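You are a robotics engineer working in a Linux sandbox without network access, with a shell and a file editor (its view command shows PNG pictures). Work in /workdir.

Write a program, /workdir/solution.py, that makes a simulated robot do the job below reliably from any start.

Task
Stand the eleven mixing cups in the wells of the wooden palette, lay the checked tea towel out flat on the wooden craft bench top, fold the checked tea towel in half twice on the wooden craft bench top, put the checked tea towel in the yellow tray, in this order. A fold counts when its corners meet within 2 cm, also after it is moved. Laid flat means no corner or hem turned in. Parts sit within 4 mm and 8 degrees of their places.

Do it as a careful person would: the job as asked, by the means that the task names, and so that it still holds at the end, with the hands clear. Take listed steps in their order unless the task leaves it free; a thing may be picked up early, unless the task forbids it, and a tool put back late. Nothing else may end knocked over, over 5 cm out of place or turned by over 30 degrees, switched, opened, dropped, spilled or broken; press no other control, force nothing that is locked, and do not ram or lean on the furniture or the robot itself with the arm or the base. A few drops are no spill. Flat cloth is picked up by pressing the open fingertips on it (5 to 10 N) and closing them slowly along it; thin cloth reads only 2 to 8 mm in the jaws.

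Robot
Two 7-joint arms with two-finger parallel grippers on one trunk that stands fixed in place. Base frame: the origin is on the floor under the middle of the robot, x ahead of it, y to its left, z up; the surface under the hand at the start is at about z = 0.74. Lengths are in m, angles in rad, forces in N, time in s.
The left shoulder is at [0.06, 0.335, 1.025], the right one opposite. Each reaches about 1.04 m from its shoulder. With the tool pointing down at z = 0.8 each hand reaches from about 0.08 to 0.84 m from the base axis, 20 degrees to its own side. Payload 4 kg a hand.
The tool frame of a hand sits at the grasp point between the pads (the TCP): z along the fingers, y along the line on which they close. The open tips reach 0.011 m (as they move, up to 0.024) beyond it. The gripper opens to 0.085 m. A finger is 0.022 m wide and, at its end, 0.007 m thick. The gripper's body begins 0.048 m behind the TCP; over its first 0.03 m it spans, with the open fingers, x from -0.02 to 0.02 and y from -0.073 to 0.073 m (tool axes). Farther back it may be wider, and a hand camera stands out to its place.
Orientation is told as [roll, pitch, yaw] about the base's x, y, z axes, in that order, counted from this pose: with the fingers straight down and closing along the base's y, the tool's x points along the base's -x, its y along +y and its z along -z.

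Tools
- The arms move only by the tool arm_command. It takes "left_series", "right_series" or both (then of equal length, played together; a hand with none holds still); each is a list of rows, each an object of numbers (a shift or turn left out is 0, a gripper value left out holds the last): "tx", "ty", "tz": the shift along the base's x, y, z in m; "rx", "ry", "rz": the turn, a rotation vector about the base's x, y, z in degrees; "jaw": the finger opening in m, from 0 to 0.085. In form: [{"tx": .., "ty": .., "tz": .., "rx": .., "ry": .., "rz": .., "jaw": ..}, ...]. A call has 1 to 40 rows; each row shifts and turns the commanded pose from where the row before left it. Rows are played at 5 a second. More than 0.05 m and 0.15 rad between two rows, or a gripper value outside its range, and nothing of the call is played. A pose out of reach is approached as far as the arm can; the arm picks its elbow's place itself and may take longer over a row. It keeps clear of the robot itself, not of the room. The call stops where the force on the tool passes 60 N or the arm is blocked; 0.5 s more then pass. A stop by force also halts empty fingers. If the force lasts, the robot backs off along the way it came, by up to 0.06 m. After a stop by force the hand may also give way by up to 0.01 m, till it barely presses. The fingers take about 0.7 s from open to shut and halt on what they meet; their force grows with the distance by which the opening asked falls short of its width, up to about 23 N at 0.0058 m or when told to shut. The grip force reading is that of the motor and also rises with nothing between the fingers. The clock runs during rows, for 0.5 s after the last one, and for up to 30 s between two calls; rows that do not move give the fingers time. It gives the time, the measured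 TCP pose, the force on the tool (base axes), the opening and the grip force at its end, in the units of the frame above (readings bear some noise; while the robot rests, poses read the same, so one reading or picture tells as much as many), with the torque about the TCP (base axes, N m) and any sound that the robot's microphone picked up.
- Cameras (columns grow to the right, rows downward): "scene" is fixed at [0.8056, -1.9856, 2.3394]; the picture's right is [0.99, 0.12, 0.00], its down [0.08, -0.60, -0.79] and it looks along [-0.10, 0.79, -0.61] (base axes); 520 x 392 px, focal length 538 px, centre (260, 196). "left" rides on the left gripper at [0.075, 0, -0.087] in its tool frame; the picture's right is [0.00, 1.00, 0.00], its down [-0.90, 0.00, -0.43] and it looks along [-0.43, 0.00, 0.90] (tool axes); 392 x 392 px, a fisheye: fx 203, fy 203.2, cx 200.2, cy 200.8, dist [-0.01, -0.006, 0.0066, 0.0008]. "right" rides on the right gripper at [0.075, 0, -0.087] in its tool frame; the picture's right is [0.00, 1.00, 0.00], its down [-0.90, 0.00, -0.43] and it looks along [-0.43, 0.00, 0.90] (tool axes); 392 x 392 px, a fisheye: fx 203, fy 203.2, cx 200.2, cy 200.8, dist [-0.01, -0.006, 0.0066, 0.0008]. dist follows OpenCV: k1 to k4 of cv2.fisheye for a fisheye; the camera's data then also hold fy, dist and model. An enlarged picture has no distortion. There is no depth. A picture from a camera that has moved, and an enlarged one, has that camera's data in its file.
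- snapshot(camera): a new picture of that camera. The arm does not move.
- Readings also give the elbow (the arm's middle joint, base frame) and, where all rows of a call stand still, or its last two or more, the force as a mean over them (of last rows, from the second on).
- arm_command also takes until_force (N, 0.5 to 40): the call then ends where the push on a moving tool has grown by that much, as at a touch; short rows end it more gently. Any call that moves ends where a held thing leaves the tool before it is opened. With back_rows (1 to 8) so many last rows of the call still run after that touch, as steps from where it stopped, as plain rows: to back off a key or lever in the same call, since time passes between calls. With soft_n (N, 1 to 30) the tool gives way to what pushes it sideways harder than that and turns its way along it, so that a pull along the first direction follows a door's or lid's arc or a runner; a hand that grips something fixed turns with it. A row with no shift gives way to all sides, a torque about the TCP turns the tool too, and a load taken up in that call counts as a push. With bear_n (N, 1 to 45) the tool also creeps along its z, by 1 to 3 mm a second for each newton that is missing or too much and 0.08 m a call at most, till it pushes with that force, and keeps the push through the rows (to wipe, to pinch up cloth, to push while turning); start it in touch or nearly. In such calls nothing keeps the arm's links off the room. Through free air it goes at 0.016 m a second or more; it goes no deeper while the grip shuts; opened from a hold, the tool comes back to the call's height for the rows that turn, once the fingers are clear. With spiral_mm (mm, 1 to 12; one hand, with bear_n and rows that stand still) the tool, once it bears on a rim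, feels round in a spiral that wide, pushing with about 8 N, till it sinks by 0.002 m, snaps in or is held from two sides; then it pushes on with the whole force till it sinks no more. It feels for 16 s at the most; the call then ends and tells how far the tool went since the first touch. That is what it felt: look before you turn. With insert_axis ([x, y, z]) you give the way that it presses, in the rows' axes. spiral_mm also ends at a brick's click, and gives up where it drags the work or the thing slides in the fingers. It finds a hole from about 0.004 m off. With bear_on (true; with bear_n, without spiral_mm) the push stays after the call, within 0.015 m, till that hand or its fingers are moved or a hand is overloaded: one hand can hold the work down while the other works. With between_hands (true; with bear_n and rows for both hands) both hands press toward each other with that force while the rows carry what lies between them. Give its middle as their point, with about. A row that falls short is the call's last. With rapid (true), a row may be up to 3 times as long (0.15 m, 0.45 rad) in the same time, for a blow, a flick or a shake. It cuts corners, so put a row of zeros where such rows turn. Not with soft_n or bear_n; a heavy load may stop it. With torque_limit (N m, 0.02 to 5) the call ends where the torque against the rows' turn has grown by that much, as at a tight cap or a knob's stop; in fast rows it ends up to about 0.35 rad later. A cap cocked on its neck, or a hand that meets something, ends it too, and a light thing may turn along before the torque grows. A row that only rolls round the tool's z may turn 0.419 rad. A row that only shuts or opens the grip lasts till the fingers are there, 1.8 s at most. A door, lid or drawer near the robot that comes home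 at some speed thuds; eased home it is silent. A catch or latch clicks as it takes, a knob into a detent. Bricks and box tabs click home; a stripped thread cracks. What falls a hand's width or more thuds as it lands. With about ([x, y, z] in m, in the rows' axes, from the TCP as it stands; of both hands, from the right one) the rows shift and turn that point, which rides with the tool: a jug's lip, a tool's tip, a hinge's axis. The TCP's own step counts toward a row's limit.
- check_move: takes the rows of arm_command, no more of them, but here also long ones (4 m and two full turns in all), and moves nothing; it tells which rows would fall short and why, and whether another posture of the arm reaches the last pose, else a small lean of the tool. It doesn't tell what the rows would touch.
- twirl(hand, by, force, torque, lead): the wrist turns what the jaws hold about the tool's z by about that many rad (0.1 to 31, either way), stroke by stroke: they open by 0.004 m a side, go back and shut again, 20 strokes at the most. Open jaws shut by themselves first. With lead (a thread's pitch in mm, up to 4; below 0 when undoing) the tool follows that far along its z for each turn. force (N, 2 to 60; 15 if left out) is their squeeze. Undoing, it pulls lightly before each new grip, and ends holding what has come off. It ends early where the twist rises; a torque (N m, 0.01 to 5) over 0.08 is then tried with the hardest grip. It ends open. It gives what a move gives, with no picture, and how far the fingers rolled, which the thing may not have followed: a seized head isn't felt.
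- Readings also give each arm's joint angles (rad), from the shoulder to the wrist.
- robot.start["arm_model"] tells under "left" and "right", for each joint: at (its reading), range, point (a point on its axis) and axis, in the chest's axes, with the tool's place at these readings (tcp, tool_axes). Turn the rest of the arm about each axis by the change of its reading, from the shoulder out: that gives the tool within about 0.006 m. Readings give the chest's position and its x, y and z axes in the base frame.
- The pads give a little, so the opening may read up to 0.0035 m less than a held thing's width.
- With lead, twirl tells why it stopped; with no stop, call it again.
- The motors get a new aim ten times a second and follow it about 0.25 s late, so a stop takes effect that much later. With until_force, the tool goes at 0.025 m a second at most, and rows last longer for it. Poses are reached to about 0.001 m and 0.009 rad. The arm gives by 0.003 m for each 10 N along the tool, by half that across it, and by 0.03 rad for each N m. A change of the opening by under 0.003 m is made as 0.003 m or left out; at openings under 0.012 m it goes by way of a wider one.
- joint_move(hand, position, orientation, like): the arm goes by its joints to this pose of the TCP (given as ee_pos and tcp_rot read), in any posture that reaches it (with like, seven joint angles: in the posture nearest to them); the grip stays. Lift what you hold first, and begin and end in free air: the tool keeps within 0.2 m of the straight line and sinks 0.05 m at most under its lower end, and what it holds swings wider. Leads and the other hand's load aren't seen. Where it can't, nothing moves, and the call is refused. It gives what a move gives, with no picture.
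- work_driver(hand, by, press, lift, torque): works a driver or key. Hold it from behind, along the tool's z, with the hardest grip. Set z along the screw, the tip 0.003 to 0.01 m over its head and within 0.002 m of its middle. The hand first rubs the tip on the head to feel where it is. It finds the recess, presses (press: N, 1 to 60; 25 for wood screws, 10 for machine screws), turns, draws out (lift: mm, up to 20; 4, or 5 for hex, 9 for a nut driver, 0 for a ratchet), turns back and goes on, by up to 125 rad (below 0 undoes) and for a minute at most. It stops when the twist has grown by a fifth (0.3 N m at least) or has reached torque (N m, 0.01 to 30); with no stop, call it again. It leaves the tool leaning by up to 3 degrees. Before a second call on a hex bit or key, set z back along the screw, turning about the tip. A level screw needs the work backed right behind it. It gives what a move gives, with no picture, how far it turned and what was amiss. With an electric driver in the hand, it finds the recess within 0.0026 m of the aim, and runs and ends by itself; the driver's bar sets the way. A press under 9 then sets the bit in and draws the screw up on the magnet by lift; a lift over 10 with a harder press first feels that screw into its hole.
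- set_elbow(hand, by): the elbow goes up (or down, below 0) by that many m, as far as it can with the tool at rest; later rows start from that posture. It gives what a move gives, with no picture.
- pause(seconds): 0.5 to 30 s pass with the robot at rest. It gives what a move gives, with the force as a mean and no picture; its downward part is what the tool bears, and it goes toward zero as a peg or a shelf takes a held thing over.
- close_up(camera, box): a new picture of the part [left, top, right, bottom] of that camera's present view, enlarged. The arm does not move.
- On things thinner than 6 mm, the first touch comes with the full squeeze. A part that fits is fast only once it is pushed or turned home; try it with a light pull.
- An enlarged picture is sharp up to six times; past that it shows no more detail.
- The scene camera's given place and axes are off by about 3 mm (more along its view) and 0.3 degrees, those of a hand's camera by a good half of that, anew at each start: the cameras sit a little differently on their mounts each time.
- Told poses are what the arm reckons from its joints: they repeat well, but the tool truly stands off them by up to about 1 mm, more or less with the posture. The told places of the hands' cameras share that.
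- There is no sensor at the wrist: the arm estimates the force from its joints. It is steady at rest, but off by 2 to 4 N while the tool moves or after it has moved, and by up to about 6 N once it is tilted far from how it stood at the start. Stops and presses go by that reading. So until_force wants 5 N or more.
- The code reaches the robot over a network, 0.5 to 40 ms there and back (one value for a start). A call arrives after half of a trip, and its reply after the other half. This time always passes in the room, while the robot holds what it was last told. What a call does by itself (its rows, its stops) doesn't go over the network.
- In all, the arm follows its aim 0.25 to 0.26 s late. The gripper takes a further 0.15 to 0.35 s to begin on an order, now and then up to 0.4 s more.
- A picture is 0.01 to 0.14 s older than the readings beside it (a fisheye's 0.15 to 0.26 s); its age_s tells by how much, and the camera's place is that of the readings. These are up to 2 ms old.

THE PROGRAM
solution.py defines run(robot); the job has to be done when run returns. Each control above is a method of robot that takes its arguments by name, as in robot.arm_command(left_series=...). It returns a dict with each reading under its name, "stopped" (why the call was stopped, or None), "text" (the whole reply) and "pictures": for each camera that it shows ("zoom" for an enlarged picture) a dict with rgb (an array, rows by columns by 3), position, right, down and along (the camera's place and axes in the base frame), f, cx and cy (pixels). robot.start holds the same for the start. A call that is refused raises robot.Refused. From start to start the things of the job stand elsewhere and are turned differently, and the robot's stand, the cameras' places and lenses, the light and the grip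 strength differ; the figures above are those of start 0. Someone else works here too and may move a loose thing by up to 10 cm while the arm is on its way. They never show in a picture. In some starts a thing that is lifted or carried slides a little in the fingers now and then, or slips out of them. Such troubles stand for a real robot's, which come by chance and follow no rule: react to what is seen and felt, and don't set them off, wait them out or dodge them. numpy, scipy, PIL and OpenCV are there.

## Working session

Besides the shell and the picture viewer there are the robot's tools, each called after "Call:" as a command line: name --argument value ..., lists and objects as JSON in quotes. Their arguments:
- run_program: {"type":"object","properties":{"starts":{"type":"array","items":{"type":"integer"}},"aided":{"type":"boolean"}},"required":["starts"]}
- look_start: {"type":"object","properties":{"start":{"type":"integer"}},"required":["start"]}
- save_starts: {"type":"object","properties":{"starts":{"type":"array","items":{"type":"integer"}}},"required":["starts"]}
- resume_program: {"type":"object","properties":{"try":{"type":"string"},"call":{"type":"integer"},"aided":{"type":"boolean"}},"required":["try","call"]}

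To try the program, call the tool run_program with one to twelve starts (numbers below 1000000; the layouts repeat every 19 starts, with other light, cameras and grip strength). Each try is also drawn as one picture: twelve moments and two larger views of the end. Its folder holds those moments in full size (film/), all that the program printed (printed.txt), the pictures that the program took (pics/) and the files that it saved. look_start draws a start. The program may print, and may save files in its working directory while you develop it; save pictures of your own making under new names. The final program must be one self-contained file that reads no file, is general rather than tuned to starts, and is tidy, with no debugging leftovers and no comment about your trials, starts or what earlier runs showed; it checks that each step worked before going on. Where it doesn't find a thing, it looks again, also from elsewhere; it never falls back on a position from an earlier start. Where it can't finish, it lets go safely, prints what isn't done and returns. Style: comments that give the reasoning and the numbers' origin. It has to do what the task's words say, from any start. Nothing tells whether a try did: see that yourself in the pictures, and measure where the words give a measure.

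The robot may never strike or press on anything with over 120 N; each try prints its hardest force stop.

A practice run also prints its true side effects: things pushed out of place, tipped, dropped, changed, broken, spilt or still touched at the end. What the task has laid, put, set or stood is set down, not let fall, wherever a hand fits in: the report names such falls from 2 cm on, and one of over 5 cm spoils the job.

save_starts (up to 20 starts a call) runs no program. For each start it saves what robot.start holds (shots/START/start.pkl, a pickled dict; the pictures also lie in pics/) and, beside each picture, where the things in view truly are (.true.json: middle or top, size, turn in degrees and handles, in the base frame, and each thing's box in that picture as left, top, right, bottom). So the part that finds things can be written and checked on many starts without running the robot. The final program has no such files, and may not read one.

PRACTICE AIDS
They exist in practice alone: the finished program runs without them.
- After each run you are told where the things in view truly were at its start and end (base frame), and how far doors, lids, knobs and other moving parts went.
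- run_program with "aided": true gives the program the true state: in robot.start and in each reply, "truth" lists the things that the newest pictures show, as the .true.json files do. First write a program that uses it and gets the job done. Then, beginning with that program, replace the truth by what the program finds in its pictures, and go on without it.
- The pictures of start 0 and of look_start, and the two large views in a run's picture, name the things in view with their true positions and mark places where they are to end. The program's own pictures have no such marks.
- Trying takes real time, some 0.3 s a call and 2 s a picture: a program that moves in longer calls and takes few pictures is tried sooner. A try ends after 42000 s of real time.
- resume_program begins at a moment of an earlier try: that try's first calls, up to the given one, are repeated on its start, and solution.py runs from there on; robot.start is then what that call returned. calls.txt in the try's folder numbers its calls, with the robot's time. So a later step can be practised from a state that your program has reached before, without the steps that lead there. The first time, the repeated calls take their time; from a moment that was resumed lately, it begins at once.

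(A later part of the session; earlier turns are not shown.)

```bash
cd /workdir && cat src/p6*.py src/p7*.py src/p8*.py
```

```text
# ----------------------------------------------------------------------------------------
# Seeing the towel
#
# It measures 8 x 6 checks. A pink stripe runs along two sides of every check, and stripes
# are red where they cross. So one corner has a stripe along both its hems, the opposite
# one along neither, and the other two along one hem each.
# ----------------------------------------------------------------------------------------

CHECK, STRIPE = 0.0478, 0.012
TOWEL_LENGTH, TOWEL_WIDTH = 8 * CHECK, 6 * CHECK
TOWEL_DIAGONAL = np.hypot(TOWEL_LENGTH, TOWEL_WIDTH)
CLOTH_Z = BENCH_Z + 0.002


def stripe_at(distance):
    """1 on a stripe and 0 off it, at this distance from a striped hem; blurred like a picture."""
    off_middle = np.abs(wrap(distance - STRIPE / 2, period=CHECK))
    return np.clip(0.5 + (STRIPE / 2 - off_middle) / 0.004, 0.0, 1.0)


@dataclass
class Corner:
    """A point that juts out of the towel's outline."""
    point: np.ndarray
    hems: np.ndarray  # unit vectors along its two sides
    stripes: int      # along how many of them a stripe runs
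    misfit: float     # how unlike a real, flat corner it looks

    @property
    def real(self):
        return self.misfit < 0.26

    @property
    def inward(self):
        return unit(self.hems.sum(axis=0))

    def hems_towards(self, point):
        """The hem that leads towards a point, then the other one."""
        return self.hems[np.argsort(self.hems @ (self.point - point))]


class TowelView(TopView):
    """A top view with the towel picked out."""

    def __init__(self, pictures, low, high, edge_x, z=CLOTH_Z):
        super().__init__(pictures, low, high, z, 0.001)
        usable = self.seen & (self.xy[..., 0] > edge_x)
        usable &= self.brightness > np.median(self.brightness[usable]) - 0.95  # no grippers
        # Wood is no more red than yellow; the squares are by 0.8, or by 0.5 when blurred.
        squares = opened(usable & (self.redness - self.yellowness > 0.35), 2)
        if self.area(squares) < STRIPE ** 2:
            raise Trouble("the towel is not in sight")
        # The cloth next to the red squares shows what its colours are in this light.
        beside = usable & (cv2.dilate(squares.astype(np.uint8), disc(12)) > 0)
        beside &= ~squares
        cloth_level = np.percentile(self.yellowness[beside], 35)
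        paleness = np.clip((cloth_level + 0.16 - self.yellowness) / 0.12, 0.0, 1.0)
        pale = usable & (paleness > 0.5)
        pale &= self.redness > np.percentile(self.redness[beside & pale], 15) - 0.17  # not green
        pale = opened(pale | squares, 2)
        self.cloth = ndimage.binary_fill_holes(largest_part(closed(pale, 2), squares))
        self.bare = usable & (paleness < 0.5)
        self.cover = cv2.GaussianBlur(np.float32(~self.bare | self.cloth), (0, 0), 1.5)
        # 0 for white, 1 for pink and 2 for red: the number of stripes at each place.
        white = np.percentile(self.redness[self.cloth], 25)
        self.stripes = np.interp(self.redness - white, [0.0, 0.165, 0.8], [0, 1, 2])
        self.edge = self.outline(self.cloth)
        self.centre = self.xy[self.cloth].mean(axis=0)

    @cached_property
    def corners(self):
        """The sharp points of the outline, those most like a real corner first."""
        edge = ndimage.gaussian_filter1d(self.edge, 2.0, axis=0, mode="wrap")
        ahead, behind = np.roll(edge, -18, axis=0) - edge, np.roll(edge, 18, axis=0) - edge
        angles = np.degrees(np.arctan2(cross(ahead.T, behind.T), (ahead * behind).sum(axis=1)))
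        angles %= 360
        sharpest = angles == ndimage.minimum_filter1d(angles, 25, mode="wrap")
        sharpest &= self.sample(ndimage.distance_transform_edt(self.seen), edge) > 6
        found = [self.match_corner(edge[i], bearing(ahead[i]), bearing(ahead[i]) + angles[i])
                 for i in np.flatnonzero(sharpest & (angles < max(135, angles.min() + 15)))]
        return sorted(found, key=lambda corner: corner.misfit)

    def match_corner(self, point, first, second):
        """Fit the pattern of each kind of corner, with bare bench around it, to a point of
        the outline whose sides run at these bearings."""
        steps = np.arange(-0.009, 0.075, 0.003)
        u, v = (grid.ravel() for grid in np.meshgrid(steps, steps))
        depth = np.minimum(u, v)
        on_cloth = (depth > 0.002) & (u + v < 0.105)
        by_hem = (depth < 0.01) & (u + v < 0.045)
        cover = np.clip(0.5 + depth[by_hem] / 0.004, 0.0, 1.0)

        def misfits(fit, pattern):
            xy = (point + fit[:2] + np.outer(u * fit[4], direction(fit[2]))
                  + np.outer(v * fit[5], direction(fit[3])))
            return np.concatenate([
                (self.sample(self.stripes, xy[on_cloth]) - pattern) / np.sqrt(on_cloth.sum()),
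                (self.sample(self.cover, xy[by_hem]) - cover) / np.sqrt(2 * by_hem.sum()),
                # Cloth shears and wrinkles a little, but hardly stretches.
                [(fit[3] - fit[2] - 90) / 150, fit[4] - 1, fit[5] - 1]])

        middle = (first + second) / 2
        matches = []
        for striped in itertools.product((1, -1), repeat=2):
            pattern = (stripe_at(striped[0] * u) + stripe_at(striped[1] * v))[on_cloth]
            best = least_squares(misfits, [0, 0, middle - 45, middle + 45, 1, 1], args=(pattern,),
                                 x_scale=[0.002, 0.002, 4, 4, 0.05, 0.05], max_nfev=20)
            matches.append(Corner(point + best.x[:2], np.array([direction(a) for a in best.x[2:4]]),
                                  striped.count(1), float(np.linalg.norm(best.fun))))
        corner = min(matches, key=lambda match: match.misfit)
        if not corner.real:
            corner.point, corner.hems = point, np.array([direction(first), direction(second)])
        return corner
# ----------------------------------------------------------------------------------------
# Handling the towel
# ----------------------------------------------------------------------------------------

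PINCH_OPENING = 0.03
PINCH_FORCE = 9      # the upper end of the 5 to 10 N that flat cloth wants
HEM_MARGIN = 0.002   # cloth left outside the outer finger, against errors of sight
CORNER_INSET = 0.017  # half a finger's width, and 6 mm to spare
SHUT_TIP = (0.0, 0.0, tip_length(0.0))


@dataclass
class Lane:
    """The free strip of bench between the board and the tray."""
    edge_x: float
    right_y: float
    left_y: float

    @property
    def middle(self):
        """Where the flat towel's centre belongs: near enough for upright hands to reach its
        far hem, with its near hem clear of both the bench's edge and the robot."""
        return np.array([max(self.edge_x + 0.05, 0.38) + TOWEL_WIDTH / 2,
                         (self.right_y + self.left_y) / 2])


@dataclass
class Grip:
    """Where a hand pinches up a pleat."""
    hand: str
    point: np.ndarray
    along: np.ndarray   # the pleat's direction; the cloth hangs straight if it faces the other hand
    inward: np.ndarray  # from the hem into the cloth; zero where there is no hem to go by
    opening: float = PINCH_OPENING

    @classmethod
    def on_hem(cls, hand, hem_point, along, cloth_point):
        """Both fingers on the cloth, one behind the other as seen from the hem."""
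        inward = np.sign(cross(along, cloth_point - hem_point)) * direction(bearing(along) + 90)
        depth = HEM_MARGIN + FINGER_THICKNESS + PINCH_OPENING / 2
        return cls(hand, hem_point + depth * inward, along, inward, PINCH_OPENING)

    @classmethod
    def on_corner(cls, hand, corner, towards):
        """On a real corner, by the hem that leads towards a point. Any other tip is pinched
        crosswise, where it is wide enough for both fingers."""
        if not corner.real:
            return dev_tip_grip(hand, corner)  # DEV
        along, across = corner.hems_towards(towards)
        return cls.on_hem(hand, corner.point + CORNER_INSET * along, along, corner.point + across)

    def headings(self):
        """The heading for pinching, and the one that turns the pleat to the other hand. The
        camera goes on the inner side unless the wrist's range of 175 degrees forbids it."""
        for flip in (0, 180):
            facing = (flip - 90) * SIDE[self.hand]
            heading = wrap(bearing(self.along) + flip, facing)
            if abs(heading - azimuth(self.hand, self.point)) < 155:
                break
        return heading, facing

    def pose(self, height):
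        """With the open tips this high over the bench. Both tips must press alike, so the hand
        may lean only about the line on which they close."""
        for lean in sorted(range(-30, 35, 5), key=abs):
            z = BENCH_Z + height + FINGER_WIDTH / 2 * abs(np.sin(np.radians(lean)))
            pose = tool_pose(at_height(self.point, z), self.headings()[0], lean,
                             offset=(0, 0, tip_length(self.opening)))
            if in_reach(self.hand, pose):
                return pose
        raise Trouble(f"the {self.hand} hand cannot pinch at {np.round(self.point, 2)}")


class ClothHands:
    """What the hands can do with the towel."""

    def __init__(self, eyes, lane):
        self.eyes, self.arms, self.lane = eyes, eyes.arms, lane
        self.held = {}

    def rest(self, hand):
        self.arms.move({hand: resting_pose(hand, -90 * SIDE[hand])}, rapid=True)

    def look(self, hand="left", spot=None, height=0.43):
        """A sharp top view of the whole towel."""
        lane = self.lane
        spot = lane.middle if spot is None else spot
        poses = {hand: viewing_pose(hand, spot, height, -90 * SIDE[hand])}
        if OTHER[hand] not in self.held:
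            poses[OTHER[hand]] = resting_pose(OTHER[hand], 90 * SIDE[hand])
        self.arms.move(poses, jaw=JAW_MAX, rapid=True)
        pictures = [self.eyes.snapshot(hand)]
        view = TowelView(pictures, (lane.edge_x - 0.02, lane.right_y - 0.15),
                         (1.0, lane.left_y + 0.15), lane.edge_x)
        low, high = view.edge.min(axis=0) - 0.025, view.edge.max(axis=0) + 0.025
        pictures += self.eyes.tiles(hand, low, high, CLOTH_Z)
        view = TowelView(pictures, low, high, lane.edge_x)
        dev_towel(view, pictures, lane)  # DEV
        return view

    def can_pinch(self, grips):
        try:
            paths = {grip.hand: [grip.pose(0.09), grip.pose(0.0)] for grip in grips}
        except Trouble:
            return False
        on_bench = all(grip.point[0] > self.lane.edge_x + 0.02 for grip in grips)
        return on_bench and self.arms.can_move(paths)

    def pinch(self, grips):
        """Press the open tips on the cloth and shut them slowly. The hand moves inward as
        they shut, so that the inner finger stands still and pins the towel where it lies."""
        arms = self.arms
        openings = {grip.hand: grip.opening for grip in grips}
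        arms.move({grip.hand: grip.pose(0.09) for grip in grips}, jaw=openings, rapid=True)
        arms.move({grip.hand: [grip.pose(0.025), grip.pose(0.012), grip.pose(0.005)]
                   for grip in grips})
        steps = 8
        series = {}
        for grip in grips:
            x, y = map(float, grip.inward * grip.opening / 2 / steps)
            # A row without any shift would wait a second for the fingers.
            closing = [{"jaw": width, "tx": x, "ty": y, "tz": -0.0001}
                       for width in np.linspace(grip.opening, 0, steps + 1)[1:].tolist()]
            series[f"{grip.hand}_series"] = [{"jaw": grip.opening}] * 3 + closing + [{"jaw": 0}] * 3
        arms.call("arm_command", **series, bear_n=PINCH_FORCE)
        for grip in grips:
            arms.resync(grip.hand)
            self.held[grip.hand] = grip
        log('pinched', [(g.hand, g.point, arms.opening(g.hand), arms.force(g.hand), arms.aim[g.hand][2]) for g in grips])  # DEV
        arms.shift(openings, z=0.03, step=0.016)
        log('  lifted', [arms.opening(g.hand) for g in grips]); log_towel()  # DEV
        self.check_hold()

    def check_hold(self):
        """Cloth keeps the jaws 1 mm or more apart; empty, they read 0."""
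        for hand in self.held:
            if self.arms.opening(hand) < 0.0005:
                raise Slipped(f"the {hand} hand holds no cloth")

    def let_go(self, hands):
        hands = list(hands)
        self.arms.set_jaws(hands, 0.05)
        for hand in hands:
            self.held.pop(hand, None)
        self.arms.shift(hands, z=0.08, step=0.025)

    def holding_pose(self, hand, xy, height):
        return reaching_pose(hand, at_height(xy, BENCH_Z + height),
                             self.held[hand].headings()[1], SHUT_TIP)

    def side_by_side(self, span, *stations):
        """Paths of both hands, a span apart, through stations given as (x, height)."""
        y = self.lane.middle[1]
        return {hand: [self.holding_pose(hand, (x, y + SIDE[hand] * span / 2), height)
                       for x, height in stations] for hand in HANDS}

    def tip(self, hand):
        pose = self.arms.pose(hand)
        return pose[:3] + tool_axes(pose) @ SHUT_TIP

    def span(self):
        return np.linalg.norm(self.tip("left") - self.tip("right"))

    def trail(self, hand):
        """Let the towel hang from one hand, so that a corner is lowest, and draw it across the
        lane on a shallow slope: friction rolls that corner out flat. Returns the way drawn."""
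        side, y = SIDE[hand], self.lane.middle[1]
        start = np.array([0.74, y - 0.13 * side])
        end = np.array([max(self.lane.edge_x + 0.03, 0.33), y + 0.22 * side])
        clear = TOWEL_DIAGONAL + 0.03
        self.arms.move({hand: [self.holding_pose(hand, self.lane.middle, 0.3),
                               self.holding_pose(hand, start, clear)]})
        log_towel('hang')  # DEV
        self.arms.move({hand: [self.holding_pose(hand, start, clear - 0.06),
                               self.holding_pose(hand, (start + end) / 2, 0.31),
                               self.holding_pose(hand, end, 0.18)]}, step=0.035)
        self.check_hold()
        return start, end

    def stretch_and_lay(self, way):
        """Lift the towel with both hands, draw it taut between them and lay it down while
        moving away from the robot (way 1) or towards it (way -1). Returns the taut span."""
        middle = self.lane.middle[0]
        start = middle - 0.24 if way > 0 else middle + 0.3
        top = (start, TOWEL_LENGTH)
        self.arms.move(self.side_by_side(self.span() - 0.015, (middle, 0.25), top))
        log('  before stretch', self.span(), self.arms.force('left'), self.arms.force('right'))  # DEV
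        self.arms.move(self.side_by_side(TOWEL_DIAGONAL, top), step=0.005, until_force=6)
        log('  stretched', self.span(), self.arms.force('left'), self.arms.force('right')); log_towel()  # DEV
        span = self.span() - 0.012
        self.check_hold()
        depth = TOWEL_LENGTH * TOWEL_WIDTH / (span + 2 * CORNER_INSET)
        end = middle + way * (TOWEL_WIDTH / 2 - 0.035)
        self.arms.move(self.side_by_side(span, (start, min(depth - 0.02, top[1]))))
        self.arms.move(self.side_by_side(span, (end - way * 0.03, 0.025), (end, 0.009)), step=0.03)
        self.check_hold()
        return span
# ----------------------------------------------------------------------------------------
# Spreading and folding
# ----------------------------------------------------------------------------------------

def flat_corners(view):
    """The four corners (near right, far right, far left, near left) if the towel lies flat
    with its long hems across the lane, else None."""
    corners = [corner for corner in view.corners if corner.real]
    if len(corners) != 4:
        return None
    corners.sort(key=lambda corner: bearing(corner.point - view.centre))
    points = np.array([corner.point for corner in corners])
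    sides = np.linalg.norm(np.roll(points, -1, axis=0) - points, axis=1)
    log('sides', sides)  # DEV
    if np.abs(sides - [TOWEL_WIDTH, TOWEL_LENGTH] * 2).max() > 0.012:
        return None
    return corners


def hem_grips(hands, view):
    """Grips for both hands on the two ends of one hem, or None."""
    options = []
    for a, b in itertools.permutations([c for c in view.corners if c.real], 2):
        chord = a.point - b.point
        length = np.linalg.norm(chord)
        if abs(a.stripes - b.stripes) == 1 and length > 0.22 and chord[1] > -0.3 * length:
            score = length + 0.05 * chord[1] / length - 0.2 * (a.misfit + b.misfit)
            options.append((score, [Grip.on_corner("left", a, b.point),
                                    Grip.on_corner("right", b, a.point)]))
    options.sort(key=lambda option: -option[0])
    return next((grips for _, grips in options if hands.can_pinch(grips)), None)


def lay_by_hem(hands, view):
    """The towel is drawn on to the side on which it lay, so that it need not turn over."""
    left, right = hands.tip("left")[:2], hands.tip("right")[:2]
    hands.stretch_and_lay(1 if cross(left - right, view.centre - right) > 0 else -1)
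    hands.let_go(HANDS)


def first_in_reach(hands, grips):
    for grip in grips:
        if hands.can_pinch([grip]):
            return grip
    raise Trouble("no tip of the towel is within reach")


def unravel(hands, view, skip):
    """From a heap to a roughly flat towel, passing it from hand to hand."""
    def jut(corner):
        return np.linalg.norm(corner.point - view.centre) - 0.15 * corner.misfit

    options = [Grip.on_corner(hand, corner, view.centre)
               for corner in sorted(view.corners, key=jut, reverse=True)
               for hand in (HANDS if corner.point[1] > view.centre[1] else HANDS[::-1])]
    grip = first_in_reach(hands, options[2 * skip:] + options)
    first, second = grip.hand, OTHER[grip.hand]
    hands.rest(second)
    hands.pinch([grip])
    start, end = hands.trail(first)
    view = hands.look(second, start + 0.3 * (end - start), 0.33)
    last = sorted(view.corners, key=lambda c: c.point @ unit(end - start) - 0.05 * c.real)
    hands.pinch([first_in_reach(hands, (
        Grip.on_corner(second, corner, corner.point + [0, SIDE[first]]) for corner in last[:2]))])
    span = hands.stretch_and_lay(1)
    if span < TOWEL_LENGTH - 0.02:
        hands.let_go(HANDS)
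        return
    hands.let_go([first])
    kept = hands.tip(second)[:2]
    view = hands.look(first, hands.lane.middle + [0, 0.06 * SIDE[first]], 0.38)
    ears = [c for c in view.corners if c.point[0] < kept[0] - 0.1]
    ears.sort(key=lambda c: np.linalg.norm(c.point - kept) - c.misfit, reverse=True)
    hands.pinch([first_in_reach(hands, (Grip.on_corner(first, ear, kept) for ear in ears))])
    lay_by_hem(hands, view)


def recover(hands):
    """Lay down whatever still hangs from a hand, and let go."""
    for hand in list(hands.held):
        if hands.arms.opening(hand) < 0.0005 or len(hands.held) == 2:
            hands.let_go([hand])
            hands.rest(hand)
    for hand in list(hands.held):
        if hands.tip(hand)[2] > BENCH_Z + 0.05:
            hands.arms.move({hand: hands.holding_pose(hand, hands.lane.middle, 0.03)})
        hands.let_go([hand])


def spread(hands):
    misses = 0
    for _ in range(20):
        try:
            recover(hands)
            view = hands.look()
            corners = flat_corners(view)
            if corners:
                return corners
            grips = hem_grips(hands, view)
            if not grips: dev_budget()  # DEV
            if _time.time()-_T0 > DEV.get('budget',1e9)+500: dev_budget()  # DEV
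            if grips:
                log('== by hem')  # DEV
                hands.pinch(grips)
                lay_by_hem(hands, view)
            else:
                log('== unravel')  # DEV
                unravel(hands, view, misses)
            misses = 0
        except Trouble as trouble:
            log('TROUBLE', trouble)  # DEV
            misses += 1
    raise Trouble("the towel does not lie flat")


def fold_over(hands, grips, targets, lean=0.0):
    """Carry pinched hem points over to their targets."""
    hands.pinch(grips)
    paths = {}
    for grip, target in zip(grips, targets):
        start = hands.tip(grip.hand)[:2]
        flap = HEM_MARGIN + FINGER_THICKNESS + grip.opening
        end = target - flap * grip.inward
        rise = 0.45 * np.linalg.norm(end - start)
        paths[grip.hand] = [
            tool_pose(at_height(start + part * (end - start), BENCH_Z + height), grip.headings()[0],
                      lean * part, bearing(-grip.inward), SHUT_TIP)
            for part, height in ((0.4, rise), (0.6, rise), (0.9, 0.04), (1.0, 0.016))]
    hands.arms.move(paths, step=0.02)
    log_towel('before release'); [hand_shot(hands.arms, h, 'held') for h in paths]  # DEV
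    hands.check_hold()
    hands.let_go(paths)


def fold_lengthwise(hands, corners):
    near_right, far_right, far_left, near_left = (corner.point for corner in corners)
    far, near = unit(far_left - far_right), unit(near_left - near_right)
    grips = [Grip.on_hem("left", far_left - CORNER_INSET * far, -far, near_left),
             Grip.on_hem("right", far_right + CORNER_INSET * far, far, near_right)]
    fold_over(hands, grips, [near_left - CORNER_INSET * near, near_right + CORNER_INSET * near])


def fold_crosswise(hands, view):
    strip = Rectangle.around(view.edge)
    log('strip', strip)  # DEV
    along = direction(wrap(strip.angle, 90, 180))
    end = along * strip.size[0] / 2
    grip = Grip.on_hem("left", strip.centre + end, direction(bearing(along) - 90), strip.centre)
    fold_over(hands, [grip], [strip.centre - end])
```

```bash
cd /workdir && cat dev/y2.py dev/hooks.py dev/build.py dev/ed.py dev/flow.py dev/vis.py dev/mont.py; ls runs; ls runs/008_start6 | head -80
```

```text
def dev_tip_grip(hand,corner):
    st=DEV['style']; n=corner.inward; p=corner.point
    if st=='B': return Grip(hand,p+0.045*n,n,np.zeros(2),0.055)
    w=dict(C=0.05,D=0.065)[st]
    t=direction(bearing(n)+90); t=t*np.sign(-t[1]*SIDE[hand])
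    return Grip(hand,p+(w/2-0.005)*n,t,n,w)
def look_at_cup(eyes,cup,board,palette):
    c=cup.centre; P=[eyes.close_up('right',c[:2]-0.04,c[:2]+0.04,c[2])]
    t=min(true_cups(),key=lambda t:np.linalg.norm(t['centre']-c)); p=np.array(t['centre'])
    if t['tilt']<5: new=Cup(p)
    else:
        d=(p[:2]-board.centre); out=bearing(np.sign(d)*(np.abs(d)>np.array(BOARD_SIZE)/2)) if board.outside(p)>0 else cup.towards
        new=Cup(p,t['tilt'],wrap(t['yaw']+90,out,180) if t['tilt']>60 else out)
    dump('cup',pictures=P,guess=c,true=(new.centre,new.tilt,new.towards),board=(board.centre,board.angle),palette=(palette.centre,palette.angle))
    return new
def cups_test(arms,eyes):
    arms.move({'left':resting_pose('left')},rapid=True)
    board,view=find_board(eyes); pal=calibrate(eyes,palette_on(board,view)); log(pal,true_thing('palette'))
    def survey():
        arms.move({'right':viewing_pose('right',board.centre-[0.03,0],0.38,-90)},jaw=JAW_MAX,rapid=True)
        lo,hi=board.centre-[0.26,0.22],board.centre+[0.2,0.22]
        P=[eyes.snapshot('right')]; T=DEV['truth']; P+=eyes.tiles('right',lo,hi,0.777,3); DEV['truth']=T
        dump('survey',pictures=P,board=(board.centre,board.angle),palette=(pal.centre,pal.angle))
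        return [Cup(np.array(t['centre'])) for t in true_cups()]
    H=CupHand(eyes,board,pal); H.cups=survey(); W=well_centres(pal); W=W[np.lexsort((W[:,1],-W[:,0].round(2)))]
    for _ in range(20):
        dev_budget()
        loose=[c for c in H.cups if np.linalg.norm(W-c.centre[:2],axis=1).min()>0.003 or c.centre[2]>0.774]
        free=[w for w in W if all(np.linalg.norm(w-c.centre[:2])>0.03 for c in H.cups)]
        if not loose: break
        try:
            g=H.take(min(loose,key=lambda c:pal.outside(c.centre)+(board.outside(c.centre)>0)))
            if g.cup.tilt==0: H.stand_in_well(g,free[0])
            else: H.set_on_board(g)
        except Trouble as e:
            log('TROUBLE',e); H.let_go(); H.cups=survey()
    survey(); tp=true_thing('palette'); TW=well_centres(Rectangle(np.array(tp['centre'][:2]),tp['yaw'],PALETTE_SIZE))
    for t in true_cups(): d=np.array(t['centre'][:2])-TW; log('END',d[np.linalg.norm(d,axis=1).argmin()],t['centre'][2],t['tilt'])
def lane_test(arms,eyes,slide=True):
    board,view=find_board(eyes); ex=wood_extent(view)
    arms.move({'right':resting_pose('right',90)},rapid=True)
    tray,view=find_tray(eyes)
    yb=board.corners[:,1].max(); dy=yb+0.51-tray.corners[:,1].min()
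    if slide: tray=slide_tray(eyes,tray,tray.centre+[0,dy])
    return ClothHands(eyes,Lane(ex[0],yb,tray.corners[:,1].min()))
def towel_test(arms,eyes):
    hands=lane_test(arms,eyes)
    C=spread(hands); log('FLAT')
    fold_lengthwise(hands,C); v=hands.look()
    fold_crosswise(hands,v); v=hands.look()
def pinch_test(arms,eyes):
    hands=lane_test(arms,eyes,False)
    for i in range(99):
        dev_budget(); v=hands.look('right',height=0.36); DEV['style']='BCD'[i%3]
        C=sorted(v.corners,key=lambda c:-np.linalg.norm(c.point-v.centre)+RNG.normal()*0.02)
        g=first_in_reach(hands,(Grip.on_corner('right',c,v.centre) for c in C))
        try:
            hands.pinch([g]); arms.shift(['right'],*(0.3*(hands.lane.middle-v.centre)),z=0.1); hands.check_hold(); log('RESULT',DEV['style'],g.opening,'ok',arms.opening('right')); arms.shift(['right'],z=-0.1)
        except Trouble as e: log('RESULT',DEV['style'],g.opening,'fail',e)
        hands.let_go(['right'])
def run(robot):
    arms=Arms(robot); eyes=Eyes(arms)
    for h in HANDS[::-1]: arms.go_home(h)
    DEV['style']='BC'[START%2]; DEV['budget']=1200
    try: (towel_test if START<19 else cups_test if START<38 else pinch_test)(arms,eyes)
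    except (Trouble,OutOfTime) as e: log('END',repr(e))
# ---- dev hooks ----
import time as _time, pickle as _pickle
_T0=_time.time(); _LOG=open('log.txt','a',buffering=1); DEV=dict(t=0,calls=0,truth=[],n=0)
np.set_printoptions(precision=4,suppress=True,linewidth=200,legacy='1.25')
def log(*a):
    print(f"[{DEV['calls']} {DEV['t']:.0f}s {_time.time()-_T0:.0f}r]",*[round(x,4) if isinstance(x,float) else x for x in a],file=_LOG)
def dev_call(c,args,r):
    DEV['calls']+=1; DEV['t']=r.get('t',DEV['t'])
    if r.get('truth'): DEV['truth']=r['truth']
    x=[f'{k}: {v}' for k,v in r.items() if 'out of reach' in k or 'fall short' in k or 'sound' in k or 'hear' in k]
    if r['stopped'] or x: log('  !!',c,(r['stopped'] or '')[:110],*[s[:200] for s in x])
def true_thing(name):
    return next((t for t in DEV['truth'] if name in t['name']),None)
def log_towel(tag=''):
    t=true_thing('tea towel')
    if t: log('  TRUE',tag,t['own_corners'],t['lies_open'],t['top_z'])
def dump(tag,**data):
    DEV['n']+=1; _pickle.dump(dict(data,truth=DEV['truth']),open(f"d{DEV['n']:03d}_{tag}.pkl",'wb'))
def show(tag,view,lines=(),texts=()):
    DEV['n']+=1; im=view.rgb[...,::-1].copy()
    px=lambda p: np.round((np.asarray(p)[...,:2]-view.low)[...,::-1]/view.cell).astype(np.int32)
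    for pts,col in lines: cv2.polylines(im,[px(pts)],False,col,1,cv2.LINE_AA)
    for p,s in texts:
        for col,th in(((0,0,0),3),((255,255,255),1)): cv2.putText(im,s,tuple(int(v) for v in np.minimum(px(p)+4,[im.shape[1]-8*len(s),im.shape[0]-3])),0,0.45,col,th)
    cv2.imwrite(f"v{DEV['n']:03d}_{tag}_{DEV['calls']}.jpg",im)
def scene_shot(arms,p,r=0.3):
    if 'sc' not in DEV: DEV['sc']=arms.robot.start['pictures'].get('scene') or arms.call('snapshot',camera='scene')['pictures']['scene']
    c=DEV['sc']; u,v=project(c,p); w=c['f']*r/camera_coordinates(c,p)[2]
    rep=arms.call('close_up',camera='scene',box=[float(x) for x in(max(0,u-w*1.3),max(0,v-w),min(520,u+w*1.3),min(392,v+w))])
    DEV['n']+=1; cv2.imwrite(f"v{DEV['n']:03d}_scene_{DEV['calls']}.jpg",rep['pictures']['zoom']['rgb'][...,::-1])
def hand_shot(arms,h,tag,box=(110,130,290,310)):
    rep=arms.call('close_up',camera=h,box=list(box))
    DEV['n']+=1; cv2.imwrite(f"v{DEV['n']:03d}_{tag}_{DEV['calls']}.jpg",rep['pictures']['zoom']['rgb'][...,::-1])
def dev_towel(view,pictures,lane,tag='towel'):
    dump(tag,pictures=pictures,low=view.low,high=view.xy[-1,-1],edge_x=lane.edge_x); DEV['n']-=1
    C=view.corners; t=true_thing('tea towel')
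    L=[([k.point+0.02*k.hems[0],k.point,k.point+0.02*k.hems[1]],(0,160,0) if k.real else (0,255,255)) for k in C]
    if t: L+=[([np.array(q[:2])+0.004*direction(a) for a in range(0,361,45)],(255,0,0)) for q in t['own_corners']]
    show(tag,view,L,[(k.point,f'{k.stripes}:{k.misfit:.2f}') for k in C if k.misfit<0.45])
    log('look',[(k.point.round(3).tolist(),k.stripes,round(k.misfit,2)) for k in C if k.misfit<0.45]); log_towel()
import os as _os
START=int(_os.getcwd().split('start')[-1]) if 'start' in _os.getcwd() else -1
RNG=np.random.default_rng(abs(START))
class OutOfTime(Exception): pass
def dev_budget():
    if _time.time()-_T0>DEV.get('budget',1e9): raise OutOfTime()
def true_cups(): return [t for t in DEV['truth'] if 'mixing' in t['name']]
def dev_inhand(eyes):
    q=eyes.arms.pose('right'); c=q[:3]+tool_axes(q)@GRIP_IN_TOOL
    dump('inhand',pictures=[eyes.close_up('right',c[:2]-0.025,c[:2]+0.025,c[2])],pose=q)
    T=sorted(true_cups(),key=lambda t:np.linalg.norm(t['centre']-c))
    if T: log('  in hand',(T[0]['centre']-c).round(4),T[0]['tilt'])
import sys,glob
parts=[open(f).read().strip('\n') for f in sorted(glob.glob('/workdir/src/p*.py'))]
s='\n\n\n'.join(parts)+'\n'
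if sys.argv[1:]==['final']:
    s=''.join(l for l in s.splitlines(True) if not l.rstrip().endswith('# DEV'))
else:
    open('/workdir/dev/sol.py','w').write(s+open('/workdir/dev/hooks.py').read().replace("open('log.txt','a',buffering=1)","__import__('sys').stdout"))
    s+=open('/workdir/dev/hooks.py').read()+''.join(open(f).read() for f in sys.argv[1:])
compile(s,'solution.py','exec')
open('/workdir/solution.py','w').write(s)
def sub(f,*pairs):
    import glob
    f=glob.glob('/workdir/src/'+f+'*')[0] if not f.startswith('dev') else '/workdir/'+f; s=open(f).read()
    for a,b in zip(pairs[::2],pairs[1::2]):
        if isinstance(a,tuple):
            assert s.count(a[0])==1,(f,a[0],s.count(a[0])); i=s.index(a[0]); j=s.index(a[1],i+1) if a[1] else len(s); s=s[:i]+b+s[j:]
        else:
            assert s.count(a)==1,(f,a,s.count(a)); s=s.replace(a,b)
    open(f,'w').write(s)
# flow montage: python3 dev/flow.py scale files... (keeps metric scale; a '/' argument starts a new row)
import sys,cv2,numpy as np,os
def flow(items,out='/workdir/view/m.jpg',W=1900):
    rows=[[]]
    for it in items:
        if it is None: rows.append([]); continue
        if sum(i.shape[1]+2 for i in rows[-1])+it.shape[1]>W: rows.append([])
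        rows[-1].append(it)
    rows=[r for r in rows if r]; M=np.zeros((sum(max(i.shape[0] for i in r)+2 for r in rows),max(sum(i.shape[1]+2 for i in r) for r in rows),3),np.uint8); y=0
    for r in rows:
        x=0
        for i in r: M[y:y+i.shape[0],x:x+i.shape[1]]=i; x+=i.shape[1]+2
        y+=max(i.shape[0] for i in r)+2
    cv2.imwrite(out,M,[cv2.IMWRITE_JPEG_QUALITY,90]); print(M.shape)
if __name__=='__main__':
    k=float(sys.argv[1]); items=[]
    for f in sys.argv[2:]:
        if f=='/': items.append(None); continue
        i=cv2.imread(f)
        if i is None: continue
        i=cv2.resize(i,None,fx=k,fy=k,interpolation=cv2.INTER_AREA); s=f.split('start')[-1].split('/')[0]+':'+os.path.basename(f)[:-4].split('_')[-1]
        for c,t in(((0,0,0),3),((0,255,0),1)): cv2.putText(i,s,(2,12),0,0.45,c,t)
        items.append(i)
    flow(items)
import numpy as np,cv2,pickle,glob,json
from mont import mont
def project(pic,X):
    d=np.asarray(X,float)-pic['position']; x,y,z=d@pic['right'],d@pic['down'],d@pic['along']
    if pic.get('model')=='fisheye':
        r=np.hypot(x,y)+1e-12; t=np.arctan2(r,z); k=pic['dist']; s=t*(1+k[0]*t**2+k[1]*t**4+k[2]*t**6+k[3]*t**8)/r
        return np.stack([pic['cx']+pic['f']*x*s,pic['cy']+pic['fy']*y*s],-1)
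    return np.stack([pic['cx']+pic['f']*x/z,pic['cy']+pic['f']*y/z],-1)
def ortho(pic,c,r,res,z=0.742):
    n=int(2*r/res); g=(np.arange(n)-n/2)*res
    X=np.stack([*np.meshgrid(c[0]+g,c[1]+g,indexing='ij'),np.full((n,n),z)],-1)
    uv=project(pic,X).astype(np.float32)
    return cv2.remap(pic['rgb'],uv[...,0],uv[...,1],cv2.INTER_CUBIC)
def load(f):
    r=pickle.load(open(f,'rb')); return next(iter(r['pictures'].values())),r
def loadpng(f):
    p={k:(np.array(v) if isinstance(v,list) else v) for k,v in json.load(open(f[:-4]+'.json')).items()}; p['rgb']=cv2.imread(f)[...,::-1].copy(); return p
def towel(rep):
    for t in rep.get('truth',[]):
        if 'tea towel' in t['name']: return t
import sys,cv2,numpy as np,os
def mont(ims,out,cols=4,size=None,labels=None):
    ims=[cv2.imread(i) if isinstance(i,str) else i for i in ims]
    if size: ims=[cv2.resize(i,(int(i.shape[1]*size/i.shape[0]),size),interpolation=cv2.INTER_AREA) for i in ims]
    h=max(i.shape[0] for i in ims); w=max(i.shape[1] for i in ims); cols=min(cols,len(ims))
    M=np.zeros((h*((len(ims)+cols-1)//cols),w*cols,3),np.uint8)
    for k,i in enumerate(ims):
        if i.ndim==2: i=np.dstack([i]*3)
        y,x=(k//cols)*h,(k%cols)*w
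        M[y:y+i.shape[0],x:x+i.shape[1]]=i
        if labels: cv2.putText(M,str(labels[k]),(x+3,y+13),0,0.45,(0,0,0),3);cv2.putText(M,str(labels[k]),(x+3,y+13),0,0.45,(0,255,0),1)
    cv2.imwrite(out,M,[cv2.IMWRITE_JPEG_QUALITY,90])
if __name__=='__main__':
    cols,size=int(sys.argv[1]),int(sys.argv[2]); f=sys.argv[3:]
    mont(f,'/workdir/view/m.jpg',cols,size or None,[os.path.basename(x)[:-4] for x in f])
002_start0
003_start0
004_start17
004_start2
004_start3
004_start5
005_start14
005_start16
005_start18
005_start2
005_start5
005_start9
006_start18
007_start0
007_start13
007_start18
007_start8
008_start1
008_start13
008_start18
008_start20
008_start25
008_start26
008_start32
008_start35
008_start40
008_start43
008_start6
008_start8
calls.txt
d001_towel.pkl
d002_towel.pkl
d003_towel.pkl
d004_towel.pkl
d005_towel.pkl
d006_towel.pkl
d007_towel.pkl
d008_towel.pkl
film
film.png
log.txt
pics
printed.txt
solution.py
v001_towel_29.jpg
v002_towel_43.jpg
v003_towel_60.jpg
v004_towel_77.jpg
v005_towel_94.jpg
v006_towel_111.jpg
v007_towel_128.jpg
v008_towel_145.jpg
```

```bash
cd /workdir && cat runs/008_start6/log.txt | cut -c1-260 | tail -75; python3 dev/flow.py 1.1 runs/008_start6/v00[3-8]*.jpg
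```

```text
[6 17s 51r] green board Rectangle(centre=array([ 0.5564, -0.3293]), angle=0.3390243351459503, size=(0.33789352416992186, 0.26127056884765626))
[8 18s 55r] green board Rectangle(centre=array([ 0.5615, -0.3302]), angle=0.3370300829410553, size=(0.3393823547363281, 0.26132196044921874))
[11 21s 63r] yellow tray Rectangle(centre=array([0.5479, 0.2801]), angle=4.289153099060059, size=(0.2635597534179687, 0.21408621215820312))
[13 21s 68r] yellow tray Rectangle(centre=array([0.5542, 0.2764]), angle=4.085616588592529, size=(0.2647184143066406, 0.21534420776367189))
[23 33s 110r] yellow tray Rectangle(centre=array([0.5522, 0.4372]), angle=3.7722837924957275, size=(0.26420108032226564, 0.2148083038330078))
[29 34s 124r] look [([0.612, 0.056], 0, 0.22)]
[29 34s 124r]   TRUE  [[0.531, -0.104, 0.741], [0.517, 0.024, 0.741], [0.614, 0.052, 0.741], [0.62, -0.138, 0.741]] 0.29 0.797
[29 34s 124r] == unravel
[34 42s 210r] pinched [('left', array([0.6178, 0.0268]), 0.0072, array([-0.5,  2.4,  9.3]), 0.7662)]
[35 43s 233r]   lifted [0.0023]
[35 43s 233r]   TRUE  [[0.531, -0.104, 0.741], [0.517, 0.024, 0.741], [0.639, 0.027, 0.768], [0.62, -0.138, 0.741]] 0.28 0.797
[36 47s 290r]   TRUE hang [[0.744, -0.157, 0.782], [0.736, -0.054, 0.962], [0.741, -0.055, 1.243], [0.744, -0.074, 0.887]] 0.11 1.252
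[43 54s 381r] look [([0.657, -0.012], 2, 0.21), ([0.667, 0.121], 1, 0.32)]
[43 54s 381r]   TRUE  [[0.657, -0.012, 0.741], [0.427, 0.136, 0.741], [0.381, 0.296, 0.922], [0.52, 0.079, 0.741]] 0.4 0.929
[47 60s 468r] pinched [('right', array([0.6341, 0.0062]), 0.0067, array([ 2.2, -0.6,  9.2]), 0.7659)]
[48 61s 489r]   lifted [0.002]
[48 61s 489r]   TRUE  [[0.618, -0.013, 0.77], [0.427, 0.136, 0.741], [0.381, 0.296, 0.922], [0.519, 0.079, 0.741]] 0.38 0.929
[49 65s 553r]   before stretch 0.3805 [0.  1.2 0.3] [0.  0.6 0.4]
[50 68s 589r]   stretched 0.4768 [-0.4 -3.1  0.2] [ 1.4  3.9 -0.8]
[50 68s 589r]   TRUE  [[0.304, -0.198, 1.124], [0.287, 0.109, 0.919], [0.305, 0.317, 1.122], [0.285, 0.01, 0.921]] 0.13 1.132
[60 79s 745r] look [([0.442, 0.102], 1, 0.18), ([0.667, 0.292], 0, 0.38)]
[60 79s 745r]   TRUE  [[0.651, -0.193, 0.753], [0.442, 0.1, 0.742], [0.663, 0.292, 0.751], [0.446, -0.003, 0.742]] 0.57 0.759
[64 87s 822r] pinched [('left', array([0.4717, 0.1052]), 0.002, array([-2.3, -2.4,  9.6]), 0.7654)]
[65 88s 834r]   lifted [0.002]
[65 88s 834r]   TRUE  [[0.651, -0.193, 0.753], [0.466, 0.119, 0.755], [0.677, 0.29, 0.741], [0.446, -0.003, 0.742]] 0.56 0.784
[66 91s 873r]   before stretch 0.3157 [ 1.  -0.2 -1.1] [-0.1 -0.6 -0.8]
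[67 93s 887r]   !! arm_command stopped in row 5 (right hand): the force on the tool changed by as much as was asked; the commanded pose now l
[67 93s 887r]   stretched 0.3421 [ 0.9 -2.1 -0.9] [-1.1  1.8 -0.2]
[67 93s 887r]   TRUE  [[0.845, -0.135, 1.118], [0.836, 0.248, 1.107], [0.801, 0.273, 0.87], [0.831, -0.101, 0.846]] 0.11 1.133
[77 104s 968r] look [([0.715, -0.107], 1, 0.15), ([0.695, 0.281], 0, 0.19), ([0.407, 0.251], 1, 0.2), ([0.425, -0.123], 2, 0.36)]
[77 104s 968r]   TRUE  [[0.427, -0.128, 0.741], [0.406, 0.251, 0.741], [0.698, 0.28, 0.741], [0.716, -0.109, 0.741]] 0.98 0.753
[78 104s 970r] == by hem
[81 113s 1025r] pinched [('left', array([0.6727, 0.262 ]), 0.0023, array([2.6, 1.7, 8.6]), 0.7657), ('right', array([ 0.6907, -0.09  ]), 0.0023, array([ 2.9, -0.6,  9.9]), 0.7657)]
[82 114s 1036r]   lifted [0.0023, 0.0023]
[82 114s 1036r]   TRUE  [[0.431, -0.13, 0.741], [0.414, 0.255, 0.741], [0.663, 0.279, 0.75], [0.68, -0.11, 0.748]] 0.86 0.776
[83 117s 1094r]   before stretch 0.3361 [-0.5  0.3  0.9] [-0.3 -0.1  0. ]
[84 119s 1113r]   !! arm_command stopped in row 5 (right hand): the force on the tool changed by as much as was asked; the commanded pose now l
[84 119s 1113r]   stretched 0.3591 [ 0.9 -2.5 -0.1] [-0.1  2.5 -0.9]
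[84 119s 1113r]   TRUE  [[0.312, -0.139, 0.87], [0.306, 0.245, 0.869], [0.308, 0.259, 1.106], [0.308, -0.136, 1.108]] 0.06 1.136
[94 128s 1195r] look [([0.401, 0.251], 1, 0.18), ([0.399, -0.141], 2, 0.19), ([0.659, -0.14], 2, 0.3)]
[94 128s 1195r]   TRUE  [[0.4, -0.143, 0.741], [0.399, 0.251, 0.741], [0.685, 0.25, 0.741], [0.645, -0.125, 0.741]] 0.91 0.765
[95 128s 1197r] == by hem
[98 137s 1253r] pinched [('left', array([0.4246, 0.2334]), 0.0023, array([-1.1, -0.8,  7.8]), 0.766), ('right', array([ 0.4229, -0.1243]), 0.002, array([-2.7,  1.7, 10.2]), 0.7657)]
[99 138s 1263r]   lifted [0.0023, 0.002]
[99 138s 1263r]   TRUE  [[0.439, -0.142, 0.764], [0.427, 0.249, 0.761], [0.683, 0.254, 0.741], [0.646, -0.125, 0.741]] 0.83 0.784
[100 142s 1314r]   before stretch 0.3426 [ 0.5 -1.5 -1.2] [-1.   0.3 -0.2]
[101 144s 1332r]   !! arm_command stopped in row 5 (right hand): the force on the tool changed by as much as was asked; the commanded pose now l
[101 144s 1332r]   stretched 0.3576 [ 0.3 -3.2 -0.5] [-0.2  2.1 -0.6]
[101 144s 1332r]   TRUE  [[0.845, -0.134, 1.114], [0.84, 0.257, 1.104], [0.852, 0.265, 0.874], [0.834, -0.126, 0.873]] 0.09 1.133
[111 155s 1436r] look [([0.682, 0.27], 0, 0.18), ([0.681, -0.123], 1, 0.18), ([0.399, 0.247], 0, 0.35)]
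[111 155s 1436r]   TRUE  [[0.438, -0.126, 0.748], [0.398, 0.251, 0.741], [0.684, 0.272, 0.741], [0.683, -0.124, 0.741]] 0.89 0.756
[112 155s 1437r] == by hem
[115 164s 1481r] pinched [('left', array([0.6588, 0.2519]), 0.0023, array([ 2.9, -0.9,  8.1]), 0.7657), ('right', array([ 0.6578, -0.1044]), 0.0017, array([ 4.4, -0.3,  9.1]), 0.7657)]
[116 166s 1497r]   lifted [0.0023, 0.0017]
[116 166s 1497r]   TRUE  [[0.436, -0.126, 0.748], [0.4, 0.254, 0.741], [0.648, 0.269, 0.749], [0.653, -0.123, 0.752]] 0.78 0.776
[117 170s 1536r]   before stretch 0.3402 [ 0.   0.3 -0.1] [ 0.  -1.7  0. ]
[118 171s 1550r]   !! arm_command stopped in row 4 (right hand): the force on the tool changed by as much as was asked; the commanded pose now l
[118 171s 1550r]   stretched 0.3569 [ 0.1 -2.8  0.4] [-0.7  2.1  0. ]
[118 171s 1550r]   TRUE  [[0.298, -0.142, 0.877], [0.287, 0.252, 0.871], [0.309, 0.258, 1.107], [0.315, -0.133, 1.111]] 0.12 1.134
[128 182s 1636r] look [([0.402, 0.26], 1, 0.18), ([0.385, -0.133], 2, 0.18), ([0.676, -0.134], 1, 0.23)]
[128 182s 1636r]   TRUE  [[0.388, -0.135, 0.741], [0.401, 0.261, 0.741], [0.666, 0.244, 0.741], [0.679, -0.134, 0.741]] 0.95 0.767
[129 182s 1637r] == by hem
[132 190s 1675r] pinched [('left', array([0.4249, 0.2416]), 0.0023, array([-2.7,  0.1,  9. ]), 0.7658), ('right', array([ 0.4097, -0.1162]), 0.0023, array([-2.2,  0.5,  8.3]), 0.7656)]
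[133 191s 1685r]   lifted [0.0023, 0.002]
[133 191s 1685r]   TRUE  [[0.425, -0.135, 0.764], [0.436, 0.26, 0.752], [0.668, 0.244, 0.741], [0.672, -0.137, 0.741]] 0.82 0.779
[134 196s 1728r]   before stretch 0.3413 [ 0.1 -0.3 -0.4] [-1.3  0.1  0.8]
[135 197s 1743r]   !! arm_command stopped in row 5 (right hand): the force on the tool changed by as much as was asked; the commanded pose now l
[135 197s 1743r]   stretched 0.3611 [ 2.3 -2.6  0. ] [-1.8  3.3  0.8]
[135 197s 1743r]   TRUE  [[0.846, -0.136, 1.114], [0.848, 0.26, 1.103], [0.842, 0.26, 0.874], [0.836, -0.126, 0.872]] 0.07 1.132
[145 208s 1839r] look [([0.685, 0.264], 0, 0.18), ([0.68, -0.128], 1, 0.2), ([0.422, 0.255], 0, 0.4), ([0.426, -0.131], 1, 0.41)]
[145 208s 1839r]   TRUE  [[0.441, -0.133, 0.741], [0.451, 0.255, 0.741], [0.686, 0.263, 0.741], [0.683, -0.129, 0.741]] 0.88 0.753
[146 208s 1841r] END OutOfTime()
(772, 1506, 3)
```

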